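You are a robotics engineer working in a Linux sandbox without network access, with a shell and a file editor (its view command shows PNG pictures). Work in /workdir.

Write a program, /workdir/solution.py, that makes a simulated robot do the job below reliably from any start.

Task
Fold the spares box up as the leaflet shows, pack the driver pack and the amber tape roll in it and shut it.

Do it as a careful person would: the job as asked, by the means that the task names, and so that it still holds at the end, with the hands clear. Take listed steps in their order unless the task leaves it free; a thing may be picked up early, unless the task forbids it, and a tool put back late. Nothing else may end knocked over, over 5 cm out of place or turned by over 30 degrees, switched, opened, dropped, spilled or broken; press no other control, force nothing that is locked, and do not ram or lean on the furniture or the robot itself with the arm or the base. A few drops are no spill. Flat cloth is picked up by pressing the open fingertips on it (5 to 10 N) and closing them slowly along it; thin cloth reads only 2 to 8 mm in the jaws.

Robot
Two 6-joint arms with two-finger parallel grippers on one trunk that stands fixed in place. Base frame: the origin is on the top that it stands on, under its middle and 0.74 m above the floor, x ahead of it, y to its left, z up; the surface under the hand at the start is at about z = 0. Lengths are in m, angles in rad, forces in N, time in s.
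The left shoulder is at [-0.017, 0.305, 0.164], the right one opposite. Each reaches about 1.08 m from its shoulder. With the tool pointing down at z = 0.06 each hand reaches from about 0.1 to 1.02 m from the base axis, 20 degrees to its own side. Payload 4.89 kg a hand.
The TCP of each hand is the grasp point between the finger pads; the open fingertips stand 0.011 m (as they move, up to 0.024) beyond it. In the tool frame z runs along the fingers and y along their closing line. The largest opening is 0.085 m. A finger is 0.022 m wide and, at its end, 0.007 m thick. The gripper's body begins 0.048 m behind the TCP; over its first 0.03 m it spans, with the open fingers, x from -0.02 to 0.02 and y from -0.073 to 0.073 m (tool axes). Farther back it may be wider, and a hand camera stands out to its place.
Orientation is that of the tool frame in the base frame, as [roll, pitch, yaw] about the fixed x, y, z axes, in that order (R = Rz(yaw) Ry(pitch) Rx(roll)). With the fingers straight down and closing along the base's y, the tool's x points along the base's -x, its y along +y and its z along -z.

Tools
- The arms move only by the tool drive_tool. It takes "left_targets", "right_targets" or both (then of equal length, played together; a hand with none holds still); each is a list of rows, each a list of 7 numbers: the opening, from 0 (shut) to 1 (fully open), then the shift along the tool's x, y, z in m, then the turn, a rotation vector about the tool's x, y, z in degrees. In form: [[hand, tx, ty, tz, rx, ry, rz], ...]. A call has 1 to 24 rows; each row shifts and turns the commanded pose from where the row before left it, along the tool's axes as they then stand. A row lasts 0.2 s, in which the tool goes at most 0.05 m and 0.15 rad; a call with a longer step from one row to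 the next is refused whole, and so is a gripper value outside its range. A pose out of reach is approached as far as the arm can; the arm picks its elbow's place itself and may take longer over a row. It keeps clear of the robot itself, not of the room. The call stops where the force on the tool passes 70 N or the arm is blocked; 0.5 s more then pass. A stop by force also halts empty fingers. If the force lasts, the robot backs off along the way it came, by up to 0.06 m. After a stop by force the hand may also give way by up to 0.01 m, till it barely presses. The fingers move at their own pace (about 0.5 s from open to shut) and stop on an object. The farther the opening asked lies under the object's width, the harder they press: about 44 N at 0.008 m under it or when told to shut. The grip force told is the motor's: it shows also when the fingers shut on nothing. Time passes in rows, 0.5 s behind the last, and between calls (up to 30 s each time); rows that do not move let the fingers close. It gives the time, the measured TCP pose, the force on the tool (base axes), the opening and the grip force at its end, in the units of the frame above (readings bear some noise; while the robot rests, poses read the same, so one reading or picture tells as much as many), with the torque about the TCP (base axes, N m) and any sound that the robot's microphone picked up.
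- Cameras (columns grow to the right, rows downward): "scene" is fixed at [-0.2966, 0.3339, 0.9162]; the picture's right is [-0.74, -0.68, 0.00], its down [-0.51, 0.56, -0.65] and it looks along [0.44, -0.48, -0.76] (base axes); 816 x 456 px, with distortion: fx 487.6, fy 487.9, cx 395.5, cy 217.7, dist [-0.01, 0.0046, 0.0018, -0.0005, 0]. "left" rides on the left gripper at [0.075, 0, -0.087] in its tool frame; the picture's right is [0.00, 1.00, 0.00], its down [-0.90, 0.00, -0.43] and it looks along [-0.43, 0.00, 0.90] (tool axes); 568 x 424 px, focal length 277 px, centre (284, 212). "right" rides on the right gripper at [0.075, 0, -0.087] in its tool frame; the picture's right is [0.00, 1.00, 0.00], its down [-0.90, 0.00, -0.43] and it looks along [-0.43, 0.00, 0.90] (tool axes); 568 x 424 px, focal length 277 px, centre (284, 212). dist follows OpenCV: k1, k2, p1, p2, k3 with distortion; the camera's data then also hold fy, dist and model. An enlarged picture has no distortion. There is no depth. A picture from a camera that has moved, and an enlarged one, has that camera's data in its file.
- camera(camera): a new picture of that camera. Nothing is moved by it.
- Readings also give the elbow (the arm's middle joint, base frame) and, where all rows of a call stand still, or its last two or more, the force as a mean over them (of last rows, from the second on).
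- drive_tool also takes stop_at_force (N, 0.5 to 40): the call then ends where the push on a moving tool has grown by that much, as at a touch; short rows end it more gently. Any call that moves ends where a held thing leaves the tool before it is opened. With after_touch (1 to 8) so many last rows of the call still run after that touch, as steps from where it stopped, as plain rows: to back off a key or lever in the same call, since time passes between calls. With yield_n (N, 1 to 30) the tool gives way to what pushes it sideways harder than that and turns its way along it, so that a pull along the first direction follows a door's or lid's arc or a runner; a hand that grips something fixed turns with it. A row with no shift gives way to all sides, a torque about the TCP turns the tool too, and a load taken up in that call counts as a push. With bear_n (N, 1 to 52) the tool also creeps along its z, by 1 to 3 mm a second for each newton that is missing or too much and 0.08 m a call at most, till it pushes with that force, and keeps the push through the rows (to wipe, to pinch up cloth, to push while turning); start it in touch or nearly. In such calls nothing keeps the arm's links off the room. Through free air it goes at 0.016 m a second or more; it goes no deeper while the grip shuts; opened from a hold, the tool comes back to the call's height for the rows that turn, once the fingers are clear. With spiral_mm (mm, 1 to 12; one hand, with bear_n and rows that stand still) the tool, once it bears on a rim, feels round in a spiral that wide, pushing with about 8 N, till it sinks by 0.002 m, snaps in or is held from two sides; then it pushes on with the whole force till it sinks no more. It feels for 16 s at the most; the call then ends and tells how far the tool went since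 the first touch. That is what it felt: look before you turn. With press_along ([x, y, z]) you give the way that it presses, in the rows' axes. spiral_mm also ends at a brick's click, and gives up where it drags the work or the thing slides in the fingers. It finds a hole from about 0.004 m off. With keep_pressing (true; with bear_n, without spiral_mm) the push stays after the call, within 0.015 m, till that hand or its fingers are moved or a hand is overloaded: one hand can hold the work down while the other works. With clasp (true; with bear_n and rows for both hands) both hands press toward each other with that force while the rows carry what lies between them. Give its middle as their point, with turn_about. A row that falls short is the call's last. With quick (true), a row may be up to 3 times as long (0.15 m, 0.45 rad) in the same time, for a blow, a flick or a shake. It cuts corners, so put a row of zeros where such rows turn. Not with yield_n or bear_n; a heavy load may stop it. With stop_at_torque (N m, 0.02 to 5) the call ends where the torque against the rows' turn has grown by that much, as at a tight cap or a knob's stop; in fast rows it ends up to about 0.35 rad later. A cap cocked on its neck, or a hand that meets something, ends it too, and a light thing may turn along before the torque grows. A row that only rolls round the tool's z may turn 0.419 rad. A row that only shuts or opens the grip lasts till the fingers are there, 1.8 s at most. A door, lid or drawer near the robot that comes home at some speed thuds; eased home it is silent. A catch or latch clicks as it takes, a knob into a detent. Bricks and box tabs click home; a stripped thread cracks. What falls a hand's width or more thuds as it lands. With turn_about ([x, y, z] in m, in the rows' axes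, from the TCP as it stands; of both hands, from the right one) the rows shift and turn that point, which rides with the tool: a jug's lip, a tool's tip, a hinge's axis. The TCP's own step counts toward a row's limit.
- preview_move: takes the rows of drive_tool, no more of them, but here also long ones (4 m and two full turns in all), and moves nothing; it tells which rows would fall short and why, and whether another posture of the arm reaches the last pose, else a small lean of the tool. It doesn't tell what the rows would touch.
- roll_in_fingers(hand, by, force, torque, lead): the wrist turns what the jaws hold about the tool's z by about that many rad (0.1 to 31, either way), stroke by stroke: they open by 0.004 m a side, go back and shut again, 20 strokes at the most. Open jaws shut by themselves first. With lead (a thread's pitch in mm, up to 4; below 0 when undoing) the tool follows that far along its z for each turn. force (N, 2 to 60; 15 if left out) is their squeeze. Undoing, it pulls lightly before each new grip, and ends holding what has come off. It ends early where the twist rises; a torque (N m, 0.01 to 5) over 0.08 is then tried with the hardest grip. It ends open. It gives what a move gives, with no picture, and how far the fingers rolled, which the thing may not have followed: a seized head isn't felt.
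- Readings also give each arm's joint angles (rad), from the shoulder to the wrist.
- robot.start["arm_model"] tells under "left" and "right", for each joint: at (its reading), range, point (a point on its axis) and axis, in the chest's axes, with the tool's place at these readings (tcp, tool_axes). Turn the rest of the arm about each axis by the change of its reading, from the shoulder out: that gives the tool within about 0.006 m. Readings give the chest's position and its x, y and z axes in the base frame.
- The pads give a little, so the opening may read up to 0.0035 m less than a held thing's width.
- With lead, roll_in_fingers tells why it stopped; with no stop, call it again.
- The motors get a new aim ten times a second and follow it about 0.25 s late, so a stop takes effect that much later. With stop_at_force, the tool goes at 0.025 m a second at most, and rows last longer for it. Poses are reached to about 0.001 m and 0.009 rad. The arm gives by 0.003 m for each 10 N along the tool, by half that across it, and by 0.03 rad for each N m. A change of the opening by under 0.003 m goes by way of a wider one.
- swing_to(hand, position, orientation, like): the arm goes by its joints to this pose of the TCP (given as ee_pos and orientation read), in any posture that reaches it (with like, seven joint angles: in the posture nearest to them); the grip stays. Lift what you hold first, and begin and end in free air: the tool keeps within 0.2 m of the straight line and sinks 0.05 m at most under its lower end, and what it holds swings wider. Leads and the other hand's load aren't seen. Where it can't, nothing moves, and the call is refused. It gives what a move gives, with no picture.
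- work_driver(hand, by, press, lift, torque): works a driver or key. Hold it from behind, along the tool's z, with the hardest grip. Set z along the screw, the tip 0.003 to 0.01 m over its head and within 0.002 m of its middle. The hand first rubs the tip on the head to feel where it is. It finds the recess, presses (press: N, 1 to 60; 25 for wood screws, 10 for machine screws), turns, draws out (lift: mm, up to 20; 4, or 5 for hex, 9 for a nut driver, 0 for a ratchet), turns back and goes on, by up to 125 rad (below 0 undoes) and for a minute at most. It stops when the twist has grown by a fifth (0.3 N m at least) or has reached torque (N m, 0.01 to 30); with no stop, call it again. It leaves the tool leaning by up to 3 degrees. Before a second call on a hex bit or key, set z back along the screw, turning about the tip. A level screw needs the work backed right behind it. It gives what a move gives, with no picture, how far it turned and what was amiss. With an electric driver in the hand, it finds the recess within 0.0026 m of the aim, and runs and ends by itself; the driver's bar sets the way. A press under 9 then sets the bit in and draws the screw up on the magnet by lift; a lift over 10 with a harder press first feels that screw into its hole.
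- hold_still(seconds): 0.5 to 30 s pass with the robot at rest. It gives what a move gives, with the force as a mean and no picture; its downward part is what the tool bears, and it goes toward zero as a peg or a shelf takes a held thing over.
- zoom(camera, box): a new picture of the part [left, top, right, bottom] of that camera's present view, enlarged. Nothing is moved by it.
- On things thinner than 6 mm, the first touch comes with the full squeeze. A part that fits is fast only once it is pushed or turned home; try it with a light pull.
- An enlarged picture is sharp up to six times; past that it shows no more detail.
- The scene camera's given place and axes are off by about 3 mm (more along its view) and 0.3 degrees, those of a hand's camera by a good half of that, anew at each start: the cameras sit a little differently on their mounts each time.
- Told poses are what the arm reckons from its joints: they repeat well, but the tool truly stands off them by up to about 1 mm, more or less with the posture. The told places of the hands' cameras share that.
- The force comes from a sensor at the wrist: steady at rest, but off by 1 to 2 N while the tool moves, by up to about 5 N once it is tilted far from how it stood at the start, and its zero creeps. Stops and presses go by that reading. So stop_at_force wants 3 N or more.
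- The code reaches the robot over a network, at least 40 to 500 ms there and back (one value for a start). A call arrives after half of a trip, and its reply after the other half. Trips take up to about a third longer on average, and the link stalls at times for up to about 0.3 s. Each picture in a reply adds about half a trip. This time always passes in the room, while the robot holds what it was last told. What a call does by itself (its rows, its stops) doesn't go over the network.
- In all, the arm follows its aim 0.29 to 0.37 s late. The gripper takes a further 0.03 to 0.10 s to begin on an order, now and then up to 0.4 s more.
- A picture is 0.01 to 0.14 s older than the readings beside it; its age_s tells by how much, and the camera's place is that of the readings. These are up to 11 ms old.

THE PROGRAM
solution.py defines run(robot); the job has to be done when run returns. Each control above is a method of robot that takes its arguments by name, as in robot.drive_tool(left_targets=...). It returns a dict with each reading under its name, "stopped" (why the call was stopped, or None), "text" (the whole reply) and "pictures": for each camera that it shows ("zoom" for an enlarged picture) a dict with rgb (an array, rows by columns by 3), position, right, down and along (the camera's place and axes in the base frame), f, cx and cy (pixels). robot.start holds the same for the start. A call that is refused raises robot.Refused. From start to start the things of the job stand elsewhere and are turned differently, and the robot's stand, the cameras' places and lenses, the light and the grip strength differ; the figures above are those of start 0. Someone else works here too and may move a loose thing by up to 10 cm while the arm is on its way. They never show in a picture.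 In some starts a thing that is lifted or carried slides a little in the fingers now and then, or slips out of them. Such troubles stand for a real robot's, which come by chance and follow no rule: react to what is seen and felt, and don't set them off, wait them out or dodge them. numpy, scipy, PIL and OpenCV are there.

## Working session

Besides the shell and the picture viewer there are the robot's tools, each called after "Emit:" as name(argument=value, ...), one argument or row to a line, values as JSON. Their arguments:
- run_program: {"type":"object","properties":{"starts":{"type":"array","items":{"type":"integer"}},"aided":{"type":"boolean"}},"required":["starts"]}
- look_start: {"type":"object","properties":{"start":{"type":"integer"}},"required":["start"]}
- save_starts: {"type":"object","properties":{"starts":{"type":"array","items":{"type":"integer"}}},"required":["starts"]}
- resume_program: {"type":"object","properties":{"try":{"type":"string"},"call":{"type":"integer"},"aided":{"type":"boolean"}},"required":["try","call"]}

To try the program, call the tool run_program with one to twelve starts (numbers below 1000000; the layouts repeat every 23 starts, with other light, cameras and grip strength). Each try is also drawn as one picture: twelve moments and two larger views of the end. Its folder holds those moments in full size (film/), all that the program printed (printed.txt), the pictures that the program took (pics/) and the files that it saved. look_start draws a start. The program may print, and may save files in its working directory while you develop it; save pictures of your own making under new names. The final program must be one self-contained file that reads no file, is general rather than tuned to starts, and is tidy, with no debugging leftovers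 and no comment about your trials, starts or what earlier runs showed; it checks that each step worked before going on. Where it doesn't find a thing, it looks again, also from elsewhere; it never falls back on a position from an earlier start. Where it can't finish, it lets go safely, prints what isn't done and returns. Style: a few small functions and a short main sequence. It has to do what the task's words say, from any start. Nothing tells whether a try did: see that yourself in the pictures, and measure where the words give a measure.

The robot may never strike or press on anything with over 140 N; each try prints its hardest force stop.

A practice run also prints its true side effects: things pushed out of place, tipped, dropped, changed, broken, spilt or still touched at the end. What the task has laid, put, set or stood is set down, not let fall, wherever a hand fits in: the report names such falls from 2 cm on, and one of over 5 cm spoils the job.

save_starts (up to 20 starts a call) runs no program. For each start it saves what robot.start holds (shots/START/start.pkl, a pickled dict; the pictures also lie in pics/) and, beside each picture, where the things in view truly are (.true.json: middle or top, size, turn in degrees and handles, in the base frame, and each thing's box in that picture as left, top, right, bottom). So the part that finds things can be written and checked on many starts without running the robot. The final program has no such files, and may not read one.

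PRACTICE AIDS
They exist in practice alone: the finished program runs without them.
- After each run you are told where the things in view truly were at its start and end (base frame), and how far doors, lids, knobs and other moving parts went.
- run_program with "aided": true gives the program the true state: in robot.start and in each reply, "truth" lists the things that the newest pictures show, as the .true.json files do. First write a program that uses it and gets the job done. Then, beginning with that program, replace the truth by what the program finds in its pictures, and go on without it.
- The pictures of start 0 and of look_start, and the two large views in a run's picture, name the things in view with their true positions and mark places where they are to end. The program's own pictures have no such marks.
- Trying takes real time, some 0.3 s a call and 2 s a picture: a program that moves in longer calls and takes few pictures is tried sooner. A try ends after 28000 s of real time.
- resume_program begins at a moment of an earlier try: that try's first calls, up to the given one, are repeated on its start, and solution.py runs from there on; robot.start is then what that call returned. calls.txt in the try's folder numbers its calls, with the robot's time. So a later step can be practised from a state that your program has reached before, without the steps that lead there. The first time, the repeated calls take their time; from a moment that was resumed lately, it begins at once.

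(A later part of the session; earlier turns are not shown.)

```bash
cd /workdir && cat src/e_strokes.py src/f_plan.py
```

```text
# ---------------------------------------------------------------- strokes
# A stroke is a list of legs (poses in the blank's frame, metres a row); a leg without poses is a
# pause in seconds. BREAK parts its phases, SKIM lifts the next leg just off the table as it is felt,
# WARY gives the next leg up at a touch, FEEL sets the push on the blank's front edge by the force
# sensor, and EASY makes sure that nothing is jammed. Each function lists the ways to do its job,
# for the planner to choose from.

HOVER, WALL_TOP, FRONT_FACE = 0.085, 0.0539, -0.0832
BREAK, SKIM, WARY, FEEL, EASY = (([], 0.5) for _ in range(5))
GENTLY = 0.0016     # metres a row where the fingers meet something hard


def phases(stroke):
    return [list(legs) for is_break, legs in itertools.groupby(stroke, lambda leg: leg is BREAK) if not is_break]


def touch_pose(point, R, push, gap=0.0):
    """The pose that puts the fingertips' foremost corner or edge along `push` at the point."""
    ahead = R.T @ push
    ahead = np.where(abs(ahead) > 0.05, np.sign(ahead), 0)
    corner = [ahead[0] * FINGER_WIDE / 2, ahead[1] * (gap / 2 + FINGER_THICK), tip_depth(gap)]
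    return np.asarray(point) - R @ corner, R, gap


def tip_pose(point, R, gap=0.0):
    """The pose that has the point between the fingertips."""
    return np.asarray(point) - tip_depth(gap) * R[:, 2], R, gap


def above(pose, height=HOVER):
    return shifted(pose, max(height + tip_depth(pose[2]) - pose[0][2], 0) * Z)


def arc(crease, way, radius, degrees):
    return crease + radius * (np.cos(np.radians(degrees)) * way + np.sin(np.radians(degrees)) * Z)


def sprung(degrees):
    """About where a crease comes to rest after it was folded this far."""
    return max(0.6 * (degrees - 15), 0)


def press_stroke(pose, depth):
    """Stands the shut fingers on the card and bears on it; then lets go."""
    near, clear = shifted(pose, 0.01 * Z), shifted(pose, 0.01 * Z - 0.08 * pose[1][:, 2])
    return [([clear, near], 0.04), ([shifted(pose, -depth * Z)], GENTLY), BREAK, ([near], 0.004), ([clear], 0.04)]


def hold_strokes(spots, *shapes, depth=0.01):
    """Ways to hold the blank down at one of these spots, clear of the panels in these shapes."""
    raised = np.concatenate([box_spheres((0, 0, 0), folds, 0.009) for folds in shapes])
    leans = [(0, 0)] + [(22, toward) for toward in range(0, 360, 45)]
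    for (x, y), (lean, toward), yaw in itertools.product(spots, leans, range(0, 360, 90)):
        stroke = press_stroke(touch_pose([x, y, CARD], down(toward + yaw, lean, toward), -Z), depth)
        if gaps(hand_spheres(fine_steps(stroke[0][0][:1] + stroke[1][0], 0.02, 1)[:-1]), raised).min() > 0.005:
            yield stroke


def pry_legs(crease, way, length, R, upto, push=0.007):
    """Pushes on a flat panel's edge and takes it up by friction, so that it stays off the table."""
    at = lambda point: touch_pose(point - 0.003 * Z, R, -way)
    outside = at(crease + (length + 0.006) * way)
    rise = [at(arc(crease, way, length - push, a)) for a in np.linspace(0, upto, 1 + upto // 9)]
    return [([above(outside), shifted(outside, 0.007 * Z)], 0.04), ([outside], 0.001), SKIM, ([outside] + rise[:1] * 3, GENTLY),
            (rise[1:], 0.004), ([at(crease + (length + 0.006) * way + 0.8 * length * Z)], 0.012)]


def carry_legs(crease, way, length, R, upto):
    """Gets under the edge of a panel that stands off the table and takes it over to `upto`."""
    def at(a):
        face = CARD / 2 * (np.sin(np.radians(a)) * way - np.cos(np.radians(a)) * Z)
        tip = arc(crease, way, length - 0.002, a) - 0.01 * Z if a < 90 else arc(crease, way, length - 0.012, a)
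        return touch_pose(np.maximum(tip + face, [-1, -1, 0.003]), R, -way)

    outside = touch_pose(crease + (length + 0.006) * way + 0.0015 * Z, R, -way)
    over = [at(a) for a in np.linspace(np.degrees(0.012 / length), upto, 2 + int(upto / 13))]
    back = [shifted(at(a), 0.004 * way) for a in np.linspace(upto - 20, sprung(upto) - 8, 4)]
    return [([outside], 0.03), (over + over[-1:], 0.01), (back + [above(shifted(back[-1], 0.008 * way))], 0.03)]


def fold_strokes(name, folds, upto, pause):
    """Ways to overbend a side wall, a wing or the flap."""
    _, crease, way, outline = PANELS[name]
    length = ((outline - crease) @ way).max()
    for along, flip in itertools.product((-0.02, 0.02), (0, 180)):
        R, at = down(np.degrees(np.arctan2(way[1], way[0])) + flip), crease + along * abs(np.cross(way, Z))
        catch, over, back = carry_legs(at, way, length, R, upto)
        begin = pry_legs(at, way, length, R, 55) if folds.get(name, 0) < 15 else [([above(catch[0][0])], 0.04)]
        yield begin + [catch, over, ([], pause), back]


def ear_strokes(name, folds, upto, pause):
    """Ways to overbend an ear, pushing low and far out so that its wall stays up, and to set that square again."""
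    _, crease, way, _ = PANELS[name]
    corners = np.array([[x * 0.011, y * 0.012, z] for x in (-1, 1) for y in (-1, 1) for z in (-0.006, -0.022)])
    for yaw in range(0, 360, 45):
        R, path = down(yaw), []
        for a in [-18, *np.linspace(5, upto, 12), upto - 35, sprung(upto) + 10, sprung(upto) - 20]:
            frame, shift = panel_frame(name, {**folds, name: a})
            outward = -frame[:, 2]
            spot = frame @ (crease * [0.945, 1, 1] + 0.044 * way - CARD / 2 * Z) + shift
            ahead, level = -corners @ R.T @ outward, outward * [1, 1, 0]
            along = np.average(corners @ R.T @ frame @ way, weights=np.exp(ahead / 0.002))
            path.append(tip_pose(spot + ahead.max() * level / (level @ level) - along * frame @ way, R))
        inward = -np.sign(crease[0]) * X
        beside, square = (touch_pose(0.8 * crease * Y + 0.04 * Z - out * inward, R, inward) for out in (0.115, 0.0885))
        yield [([above(path[0]), path[0]], 0.04), (path[1:-3], 0.016), ([], pause),
               (path[-3:] + [above(path[-1]), above(beside), beside], 0.04), ([square, square], 0.012), ([beside, above(beside)], 0.04)]


def on_inner(front, rim, inner, radius, yaw, lean=0, gap=0.0):
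    """The pose with the inward finger on the inner wall's back, this far from its crease.
    With gap None the other finger is at the front wall."""
    frame, shift = panel_frame("inner", {"front": front, "rim": rim, "inner": inner})
    tilt = turn(X, lean)
    profile = np.array([[0, 0, 0], [0, FINGER_THICK, 0], [0, 0.0125, 0.007]]) @ tilt.T
    pad = frame @ (PANELS["inner"][1] - radius * Y - CARD / 2 * Z) + shift - profile[np.argmax(profile @ frame[:, 2])]
    gap = (pad[1] - FRONT_FACE + 0.002) / tilt[1, 1] if gap is None else gap
    return tip_pose(pad - gap / 2 * tilt[:, 1], down(yaw, lean, -90), gap)


def hook_strokes():
    """Ways to raise the front wall, straddle the lower of its two top creases and kink that one."""
    crease, length = PANELS["front"][1], 0.1058
    for yaw, sideways in itertools.product((0, 180), (90, 270)):
        def astride(front, lean, gap, past=0.01):
            R = down(yaw, lean, 90)
            return tip_pose(folded("rim", {"front": front}, PANELS["rim"][1]) + past * R[:, 2], R, gap)

        over = [astride(30, -25, 0.06, -0.075), astride(25, -25, 0.06, -0.03), astride(65, -20, 0.04, -0.02),
                astride(68, -20, 0.025)]
        kink = [astride(front, lean, 0.011) for front, lean in [(68, -20), (60, -5), (50, 10)]]
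        bend = [astride(front, lean, 0.011, -0.015) for front, lean in [(45, 10), (25, 20), (12, 32)]]
        back = [astride(20, -5, 0.03, past) for past in (-0.015, -0.075)]
        pry = pry_legs(crease, -Y, length, down(sideways), 78, 0.0045)
        # A first small lift leaves the edge off the table, so that the finger then reaches past it.
        nudge = [shifted(pry[3][0][-1], 0.011 * Z - out * Y) for out in (0, 0.01)]
        pry[4:4] = [(nudge, 0.003), *pry[1:4], FEEL]
        yield pry + [(over, 0.02), (kink, 0.008), (bend, 0.01), ([], 8), (back, 0.02)]


def tuck_strokes():
    """Ways to roll the inner wall over, pinch it to the front wall, rake its tabs to their slots and press them home."""
    for yaw in (0, 180):
        R = down(yaw)
        jaw = lambda gap: tip_pose([0, FRONT_FACE + gap / 2, 0.007], R, gap)
        raise_up = [on_inner(*at, 0.036, yaw, 30, 0.055) for at in [(5, 40, 0), (25, 50, 3), (45, 55, 5), (65, 58, 5), (85, 62, 5)]]
        roll = [on_inner(90, rim, inner, 0.033, yaw, lean, None) for rim, inner, lean in
                [(80, 6, 30), (90, 10, 30), (92, 25, 30), (92, 40, 26), (90, 55, 18), (90, 65, 8)]]
        shut, loose = shifted(jaw(0.01), 0, 0.0), shifted(jaw(0.01), 0, 0.03)
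        rim = tip_pose([0, -0.076, WALL_TOP], R)
        yield [([shifted(raise_up[0], 0.05 * Z)] + raise_up, 0.012), *[([p], 0.008) for p in roll],
               ([jaw(gap) for gap in np.linspace(0.034, 0.01, 6)] + [shut, shut], 0.005),
               ([shifted(shut, (up * Z - out * Y) / 1000) for out, up in [(3, 4), (8, 4), (8, 0), (1, 0), (1, -4), (1, 1)]], GENTLY),
               ([loose, loose, above(loose, 0.07), above(shut, 0.07), above(shut, 0.07), shifted(rim, 0.008 * Z)], 0.03),
               ([shifted(rim, -0.014 * Z)] * 2, GENTLY),
               ([shifted(rim, 0.004 * Z)], 0.004), ([above(rim)], 0.04)]


def loosen_strokes():
    """Ways to lift the lid by a wing, so that the back wall's crease gives before the lid's."""
    for side, yaw, lean in itertools.product((1, -1), (90, 270), (0, 20)):
        def at(back, gap):
            frame, shift = panel_frame("back", {"back": back})
            p, R, _ = tip_pose([side * 0.0818, 0.225, 0.02], down(yaw, lean, 90))
            return frame @ p + shift, frame @ R, gap
        yield [([above(at(0, 0.028)), at(0, 0.028)], 0.04), ([at(a, 0.0) for a in (0, *range(0, 43, 6))], 0.03),
               ([at(42, 0.028), shifted(at(42, 0.028), 0.04 * Z)], 0.03)]


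def lid_strokes():
    """Ways for the hand at the back to raise the back wall and push the lid down, in stages."""
    R = down(90, 25, 90)
    behind = lambda y, z, lean: touch_pose([0, y, z], down(90, lean, 90), -Y)

    def push(*angles):
        frames = [panel_frame("lid", {"back": 89, "lid": a}) for a in angles]
        return [touch_pose(frame @ (PANELS["lid"][1] + (0.07 if a < 62 else 0.048) * Y - CARD / 2 * Z) + shift, R,
                           -Y if a < 62 else Y - Z) for a, (frame, shift) in zip(angles, frames)]

    for lean in (0, -15):
        rise = [behind(y - 0.0004 * lean, z, lean) for y, z in
                [(0.315 - 0.0006 * lean, 0.006), (0.281, 0.004), (0.278, 0.017), (0.27, 0.043), (0.255, 0.075)]]
        rise += [behind(*at) for at in [(0.238, 0.104, lean / 2), (0.2, 0.135, 0), (0.15, 0.15, 5), (0.115, 0.13, 25), (0.0835, 0.122, 25)]]
        yield [([above(rise[0], 0.13), rise[0]], 0.04), (rise, 0.01), (push(10, 20, 30, 40, 50, 58), 0.01), EASY, BREAK,
               (push(65), 0.003), BREAK, (push(73, 82), 0.003), BREAK, ([above(push(82)[0], 0.12)], 0.02)]


def guide_strokes():
    """Ways for the hand at the front to hold the tray, steer the flap in and press the lid home."""
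    R, upright = down(-90, 22, -90), down(-90, 8, -90)
    hold = press_stroke(shifted(tip_pose([0, FRONT_FACE, WALL_TOP], R), 0.004 * R[:, 0]), 0.009)
    guide = lambda *spots: [touch_pose([0, y, z], upright, Y) for y, z in spots]
    on_lid = lambda *heights: [touch_pose([0, -0.053, WALL_TOP + z], R, -Z) for z in heights]
    yield hold[:-1] + [(guide((-0.11, 0.085)), 0.012), BREAK,
                       (guide((-0.088, 0.085), (-0.078, 0.078), (-0.07, 0.07), (-0.07, 0.06)), 0.005), BREAK,
                       (guide((-0.09, 0.062), (-0.09, 0.115)) + on_lid(0.06, 0.035), 0.01),
                       (on_lid(0.002), 0.004), ([], 10), BREAK, (on_lid(0.012), GENTLY), (on_lid(0.07), 0.02)]


def handle_strokes(folds):
    """Ways to pinch an upright wall, to slide the box by it."""
    walls = [([side * 0.0863, y, 0.025], 90) for side, name in ((-1, "side-"), (1, "side+"))
             if 70 < folds.get(name, 0) < 110 for y in (-0.04, 0.04)]
    if folds.get("inner", 0) > 80:
        walls.append(([0, -0.0783, 0.025], 0))
    for (spot, yaw), flip, lean in itertools.product(walls, (0, 180), (0, 25, -25)):
        shut = tip_pose(spot, down(yaw + flip, lean, yaw))
        loose = shifted(shut, 0, 0.04)
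        if lean * spot[1] <= 0:
            yield [([above(loose), loose], 0.04), ([shut, shifted(shut, 0.001 * Z)], 0.01), BREAK,
                   ([shut, loose, above(loose)], 0.04)]


def grip_strokes(width, lean):
    """Ways to reach for a low thing across its y axis, take it, set it down and let it go."""
    for yaw, sign in itertools.product((0, 180), (1, -1) if lean else [1]):
        firm = tip_pose([0, 0, 0.004 + FINGER_WIDE / 2 * np.sin(np.radians(lean))], down(yaw, sign * lean, yaw), width)
        wide, shut, loose = (shifted(firm, 0, gap) for gap in (min(width + 0.03, FULL_OPEN), 0.0, width + 0.012))
        yield [([above(wide, 0.11), shifted(wide, 0.022 * Z)], 0.03), WARY, ([wide], 0.004), BREAK,
               ([shut, shut, above(shut, 0.075)], 0.02), BREAK,
               ([above(shut, 0.075), shifted(shut, 0.014 * Z)], 0.02), ([shifted(shut, 0.002 * Z)], GENTLY), BREAK,
               ([shifted(loose, 0.002 * Z)] * 2 + [above(loose, 0.11)], 0.03)]


# ---------------------------------------------------------------- planning

# step -> (how far its panel is overbent, where it then rests, seconds that it is held to set, the least that will do)
BENDS = {"side": (149, 85, 28, 77), "front ear": (143, 82, 12, 55), "back ear": (155, 90, 12, 60),
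         "wing": (162, 93, 12, 90), "flap": (134, 68, 0.5, 50)}
STAGES = [["side-", "side+"], ["front ear-", "front ear+", "back ear-", "back ear+"], ["hook"], ["tuck"],
          ["wing-", "wing+", "flap"], ["loosen"], [PACK, ROLL], ["shut"]]
BERTHS = {PACK: (0.031, 0.008, 0), ROLL: (-0.04, 0.0, 0)}      # in the box's frame
ROOMY, SNUG, TIGHT = 0.024, 0.017, 0.012
WORK_RADIUS = 0.66


def in_base(box, poses):
    spin = turn(Z, box[2])
    return [(spin @ p + [box[0], box[1], 0.0], spin @ R, gap) for p, R, gap in poses]


def berth(box, name):
    return np.array([*place(box, BERTHS[name])[:2], box[2]])


def after(step, folds):
    """The shape that a step is to leave."""
    if step.rstrip("+-") in BENDS:
        return {**folds, step: BENDS[step.rstrip("+-")][1]}
    return {**folds, **{"hook": {"front": 25, "rim": 55, "inner": 2}, "tuck": LOCKED, "loosen": {"back": 10},
                        "shut": SHUT}.get(step, {})}


def steps_left(rig):
    """Stage by stage, the steps that the box still needs, by its measured folds and the clicks of its tabs."""
    at = lambda *names: sum(rig.folds.get(name, 0) for name in names)
    done = {step: at(step) > BENDS[step.rstrip("+-")][3] for step in CREASES if step.rstrip("+-") in BENDS}
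    for mark in "-+":
        done["side" + mark] |= done["front ear" + mark] or done["back ear" + mark]
    for step in ("wing-", "wing+", "flap", "loosen"):
        done[step] = done.get(step) or at("back") > 3 or rig.packed
    done["tuck"] = rig.clicks >= 2 and at("front") > 78
    done["hook"] = at("front") > 12 and at("rim", "inner") > 28
    done.update({name: name in rig.packed for name in BERTHS})
    done["shut"] = at("back") > 80 and at("back", "lid") > 173
    stages = [[step for step in stage if not done[step]] for stage in STAGES]
    return [stage for stage in stages if stage]


def ways_to(step, folds):
    """The strokes for the working hand and those for the helping hand."""
    kind, side = step.rstrip("+-"), 1 if step.endswith("+") else -1
    if kind == "shut":
        return list(lid_strokes()), list(guide_strokes())
    if kind in ("hook", "tuck", "loosen"):
        strokes = {"hook": hook_strokes, "tuck": tuck_strokes, "loosen": loosen_strokes}[kind]()
        spots = [(0, -0.01)] if kind == "loosen" else [(0, 0.045), (0, 0.115)]
        return list(strokes), list(hold_strokes(spots, folds, depth=0.013))
    upto = BENDS[kind][0] + 4 * (folds.get(step, 0) > 50)
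    end = -1 if kind == "front ear" else 1
    spots = {"side": [(-side * 0.05, -0.025), (-side * 0.05, 0.025)], "flap": [(0, 0.175), (0, 0.2)],
             "wing": [(-side * 0.045, 0.18), (-side * 0.045, 0.25)]}.get(kind, [(-side * 0.03, -end * 0.04), (0, -end * 0.115)])
    strokes = (ear_strokes if "ear" in kind else fold_strokes)(step, folds, upto, BENDS[kind][2])
    return list(strokes), list(hold_strokes(spots, folds, {**folds, step: upto}))


class Choice:
    """Strokes to choose from, with their key poses stacked for checking them all at once."""

    def __init__(self, strokes):
        self.strokes = strokes
        keys = [key_poses(stroke) for stroke in strokes]
        count = max(map(len, keys), default=0)
        keys = [poses + poses[-1:] * (count - len(poses)) for poses in keys]
        self.places, self.axes = (np.array([[pose[i] for pose in poses] for poses in keys]) for i in (0, 1))
        self.gap = max((pose[2] for poses in keys for pose in poses), default=0.0)

    def check(self, hand, box, room):
        """Of the strokes in reach: their numbers, first joint angles, spheres and clearance."""
        q = joints_for(hand, place(box, self.places), turn(Z, box[2]) @ self.axes)
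        usable = np.flatnonzero(abs(q[..., 5] - q[:, :1, 5]).max(1) < np.pi)
        spheres = arm_spheres(hand, q[usable], self.gap)
        return usable, q[usable, 0], spheres, room.arm_gaps(spheres).min(-1)


def key_poses(stroke):
    """The first pose of a stroke and those others that differ enough to be checked each."""
    poses = [pose for leg, _ in stroke for pose in leg]
    ends = np.array([np.r_[p, p - TOOL * R[:, 2]] for p, R, _ in poses])
    apart, keys = cdist(ends, ends), [0]
    while apart[keys].min(0).max() > 0.035:
        keys.append(apart[keys].min(0).argmax())
    return [poses[i] for i in keys]


def pair_up(rig, box, works, helps, enough=None):
    """The clearest pairing of a working and a helping stroke: (clearance, working hand, its stroke, the other's).
    With `enough`, the first one that is so clear."""
    best, best_score = (-1.0, None, None, None), -1.0
    for hand in HANDS:
        numbers, starts, spheres, clear = works.check(hand, box, rig.room)
        if not (clear >= (enough or TIGHT)).any():
            continue
        mates, mate_starts, mate_spheres, mate_clear = helps.check(other(hand), box, rig.room)
        mate_effort = abs(mate_starts - rig.joints(other(hand))).sum(1)
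        for i in np.flatnonzero(clear >= (enough or TIGHT)):
            cost = 0.0012 * (mate_effort + abs(starts[i] - rig.joints(hand)).sum())
            limit = np.minimum(mate_clear, min(clear[i], ROOMY))
            hopeful = np.flatnonzero((limit >= (enough or TIGHT)) & (limit - cost > best_score))
            for pose in spheres[i, ::-1]:
                limit[hopeful] = np.minimum(limit[hopeful], gaps(mate_spheres[hopeful], pose).min(-1))
                hopeful = hopeful[limit[hopeful] >= (enough or TIGHT)]
            for j in hopeful:
                if limit[j] - cost[j] > best_score:
                    best, best_score = (limit[j], hand, works.strokes[numbers[i]], helps.strokes[mates[j]]), limit[j] - cost[j]
            if enough and best[1]:
                return best
    return best


def rehearsal():
    """For each step: the strokes of both hands and the card that stands or sweeps above the table."""
    folds, steps = {}, {}
    for stage in (stage for stage in STAGES if PACK not in stage):
        for step in stage:
            shape = folds
            for sibling in stage:
                shape = shape if sibling == step else after(sibling, shape)
            moving = {"hook": "front", "tuck": "front", "loosen": "back", "shut": "back"}.get(step, step)
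            swept = [box_spheres((0, 0, 0), {**shape, moving: a}, 0.03, 0.003) for a in (10, 45, 90)]
            steps[step] = (*map(Choice, ways_to(step, shape)), np.concatenate(swept))
        folds = after(step, shape)
    return steps


STEPS = rehearsal()


def moved(box, spheres):
    return np.c_[place(box, spheres[:, :3]), spheres[:, 3]]


def card_room(rig, box, card):
    """How clear the card's spheres are of the room, the robot's feet and the table's edge, with the box here."""
    card = moved(box, card)
    return min(on_map(rig.room.to_edge, box) - 0.05, gaps(card[card[:, 2] > CARD], FEET), rig.room.gaps(card),
               WORK_RADIUS - np.hypot(card[:, 0], card[:, 1]).max())


def step_fits(rig, box, step, enough):
    """Whether the step can be done with the box here, with so much clearance."""
    if step in BERTHS:
        return solo(rig, list(grip_strokes(SIZES[step][1], 0)), [berth(box, step)])[0] > enough
    works, helps, swept = STEPS[step]
    pressed = PANELS["lid" if step.rstrip("+-") in ("wing", "flap") else "floor"][3]
    return (on_map(rig.room.to_edge, place(box, pressed)).min() > enough - TIGHT and card_room(rig, box, swept) > enough - 0.006
            and pair_up(rig, box, works, helps, enough)[1] is not None)


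def steps_that_fit(rig, box, stages, enough):
    """How many of the steps to come can be done with the box here."""
    count = 0
    for stage in stages:
        fit = sum(step_fits(rig, box, step, enough) for step in stage)
        count += fit
        if fit < len(stage):
            break
    return count


def slides(rig, stages, turning, margin):
    """Ways (lists of places) along which the box could slide, those to the most useful places first."""
    card, weight = box_spheres((0, 0, 0), rig.folds, 0.04, 0), np.array([1, 1, 0.003])
    room_at = lambda box: min(card_room(rig, box, card), margin)
    between = lambda a, b: np.linspace(a, b, 2 + int(np.linalg.norm((b - a) * weight) / 0.02))[1:]
    places, rooms, ways = rig.box[None], [room_at(rig.box)], [[rig.box]]
    for count in range(3000 if turning else 900):
        wish = rig.random.uniform([0.03, -0.3, rig.box[2] - 90 * turning], [0.42, 0.3, rig.box[2] + 90 * turning])
        if len(places) < count / 8:
            wish = rig.random.choice(places) + rig.random.normal(size=3) * [0.01, 0.01, 3 * turning]
        apart = np.linalg.norm((places - wish) * weight, axis=1)
        near = apart.argmin()
        new = places[near] + (wish - places[near]) * min(0.02 / apart[near], 1)
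        if (room := room_at(new)) >= rooms[near]:
            places, rooms, ways = np.vstack([places, new]), rooms + [room], ways + [ways[near] + [new]]
    effort = np.linalg.norm((places - rig.box) * weight, axis=1)
    for enough in (ROOMY, SNUG):
        found = []
        for i in np.argsort(effort * rig.random.uniform(0.02, 1, len(places)))[1:]:
            count = steps_that_fit(rig, places[i], stages, enough)
            found += [(count - 5 * effort[i], i)] if count else []
            if len(found) == 100:
                break
        for _, i in sorted(found, reverse=True):
            corners = shortened(ways[i], lambda a, b: all(room_at(box) == margin for box in between(a, b)))
            yield np.concatenate([corners[:1], *map(between, corners, corners[1:])])


def solo(rig, strokes, way):
    """The hand and stroke that stay clearest with the box at each place of the way: (clearance, hand, stroke)."""
    choice, options = Choice(strokes), []
    for hand in HANDS:
        clear, joints = np.full((len(way), len(strokes)), -1.0), np.zeros((len(way), len(strokes), 6))
        mate = arm_spheres(other(hand), joints_for(other(hand), *ASIDE[other(hand)][:2]), 0.0)
        for row, angles, box in zip(clear, joints, way):
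            usable, q, spheres, room = choice.check(hand, box, rig.room)
            row[usable], angles[usable] = np.minimum(room, gaps(spheres, mate).min(-1)), q
        clear = np.where(abs(np.diff(joints[..., 5], axis=0)).max(0, initial=0) < 2, clear.min(0), -1.0)
        score = np.minimum(clear, 0.04) - 0.002 * abs(joints[0] - rig.joints(hand)).sum(1)
        options.append((score.max(), clear[score.argmax()], hand, strokes[score.argmax()]))
    return max(options, key=lambda option: option[0])[1:]


def viewpoints(hand):
    """Poses to look from: places, axes, joint angles and the arm's spheres."""
    grid = np.array(list(itertools.product(np.arange(0.08, 0.5, 0.06), np.arange(-0.72, 0.35, 0.07), (0.25, 0.36), range(0, 360, 45))))
    places, axes = grid[:, :3] * MIRROR[hand], np.array([down(yaw) for yaw in grid[:, 3]])
    q = joints_for(hand, places, axes)
    usable = ~np.isnan(q).any(1)
    return places[usable], axes[usable], q[usable], arm_spheres(hand, q[usable], 0.0)


VIEWPOINTS = {hand: viewpoints(hand) for hand in HANDS}


def watch_poses(rig, points, whim=0.0):
    """For both hands, poses that together show the points from near by; `whim` mixes chance in."""
    sides = []
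    for hand in HANDS:
        places, axes, q, spheres = VIEWPOINTS[hand]
        eyes = places + axes @ CAMERA_PLACE
        rays = (points - eyes[:, None]) @ axes @ CAMERA_AXES.T
        u, v = rays[..., 0] / rays[..., 2], rays[..., 1] / rays[..., 2]
        sight = ((abs(u) < 0.92) & (abs(v) < 0.68) & ~behind_fingers(u, v + 0.05, 0.0)) / np.linalg.norm(rays, axis=-1) ** 0.5
        cost = 0.02 * abs(q - rig.joints(hand)).max(1) + whim * rig.random.random(len(q))
        best = np.argsort(cost - sight.mean(1) + 9 * (rig.room.arm_gaps(spheres) < 0.03))[:250]
        best = best[rig.room.arm_gaps(spheres[best]) >= 0.03]
        free = [~screened(eyes[i], points, np.r_[FEET, spheres[i, TRUNK_LINKS]]) for i in best]
        sides.append((best, sight[best] * free, cost[best]))
    (lefts, a, cost_a), (rights, b, cost_b) = sides
    score = (np.maximum(a[:, None], b) + 0.3 * np.minimum(a[:, None], b)).mean(-1) - cost_a[:, None] - cost_b
    for i, j in zip(*np.unravel_index(np.argsort(-score, axis=None), score.shape)):
        picks = dict(zip(HANDS, (lefts[i], rights[j])))
        if gaps(*(VIEWPOINTS[hand][3][k] for hand, k in picks.items())) > 0.04:
            return {hand: (VIEWPOINTS[hand][0][k], VIEWPOINTS[hand][1][k], 0.0) for hand, k in picks.items()}
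    return ASIDE
```

```bash
cd /workdir && dev/b spy && cat dev/dbg.py
```

```text
# ---- development aids
import builtins, time, pickle
from PIL import Image
np.set_printoptions(precision=4, suppress=True, linewidth=200)
def print(*a):
    with open('log.txt', 'a') as f: builtins.print(*a, file=f)
TRUTH = {}
NAMES = {'side-':'left side','side+':'right side','front ear-':'left front ear','front ear+':'right front ear','back ear-':'left back ear','back ear+':'right back ear','front':'front wall','rim':'wall top','inner':'inner wall','back':'back wall','lid':'lid','wing-':'left lid wing','wing+':'right lid wing','flap':'lid flap'}
SHORT = dict(zip(NAMES,'S- S+ FE- FE+ BE- BE+ FR RIM IN BK LID W- W+ FL'.split()))
def note(rep):
    for t in TRUTH.values(): t['old']=1
    for t in rep.get('truth') or []: TRUTH[t['name']] = dict(t)
    return rep
def true_folds():
    return {k: TRUTH['spares box '+n]['now'] for k, n in NAMES.items() if 'spares box '+n in TRUTH}
def true_box():
    t = TRUTH['spares box']; return np.array([*t['centre'][:2], t['yaw']])
def true_leaflet():
    t = TRUTH.get('box leaflet')
    return None if t is None else np.array([*place((*t['centre'][:2], t['yaw']), [0, -0.0965, 0])[:2], t['yaw']])
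LASTF={}
def peek(rig, cam, tag='', save=None, full=False):
    rep = note(rig.robot.camera(camera=cam))
    if save: Image.fromarray(rep['pictures'][cam]['rgb']).save(save + '.png')
    if 'spares box' in TRUTH:
        f=true_folds()
        b=tuple(true_box()); print(f'   <{tag}>', *(b if b!=LASTF.get('b') else ()), LASTF.update(b=b) or TRUTH['spares box']['tilt'] or '', ' '.join(f"{SHORT[k]}={v:.0f}{'?' if TRUTH['spares box '+NAMES[k]].get('old') else ''}" for k, v in f.items() if full or abs(v-LASTF.get(k,0)) > 0.9))
        LASTF.update({k:v for k,v in f.items() if full or abs(v-LASTF.get(k,0))>0.9})
    return rep['pictures'][cam]
def closeup(rig, name, pt=(0,0,0.03), size=0.16):
    p=rig.robot.start['pictures'].get('scene') or rig.robot.camera(camera='scene')['pictures']['scene']
    d=place(rig.box,pt)-np.array(p['position']); z=d@p['along']; u=p['cx']+p['f']*(d@p['right'])/z; v=p['cy']+p['f']*(d@p['down'])/z; r=p['f']*size/z
    rep=note(rig.robot.zoom(camera='scene',box=[int(max(0,u-1.3*r)),int(max(0,v-r*.75)),int(min(815,u+1.3*r)),int(min(455,v+r*.75))]))
    Image.fromarray(rep['pictures']['zoom']['rgb']).save(name+'.png')
def show(rig, tag='', hands=HANDS):
    out = f"{tag}"
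    Q = turn(Z, -rig.box[2]) if rig.box is not None else np.eye(3); f = lambda v: ','.join(f'{round(x)}' for x in v)
    for h in hands:
        out += f" e={f(Q @ (rig.measured(h)[0] - rig.aim[h][0]) * 1000)} F={f(Q @ rig.force(h))} o={rig.opening(h)*1000:.0f} g={rig.reading[h+chr(95)+"grasp_force"]:.0f}"
    extra=[l for l in rig.reading['text'].split('\n') if not l.startswith(('left_','right_','t:','chest','left joints','right joints','stops so far'))]
    print(out, *extra)
RIGS=[]
NSHOT=[0]
def keep(rig, cam, tag=''):
    rep=note(rig.robot.camera(camera=cam)); pic=dict(rep['pictures'][cam]); out=dict(pic)
    out['rgb']=cv2.imencode('.png',pic['rgb'])[1]; out['cam']=cam; out['tag']=tag
    out['reading']={k:v for k,v in rig.reading.items() if k not in ('pictures','text','truth')}; out['truth']={k:dict(v) for k,v in TRUTH.items()}; out['folds']=dict(rig.folds); out['box']=rig.box
    pickle.dump(out,open(f'p{NSHOT[0]:03d}.pkl','wb')); NSHOT[0]+=1
    return pic
```

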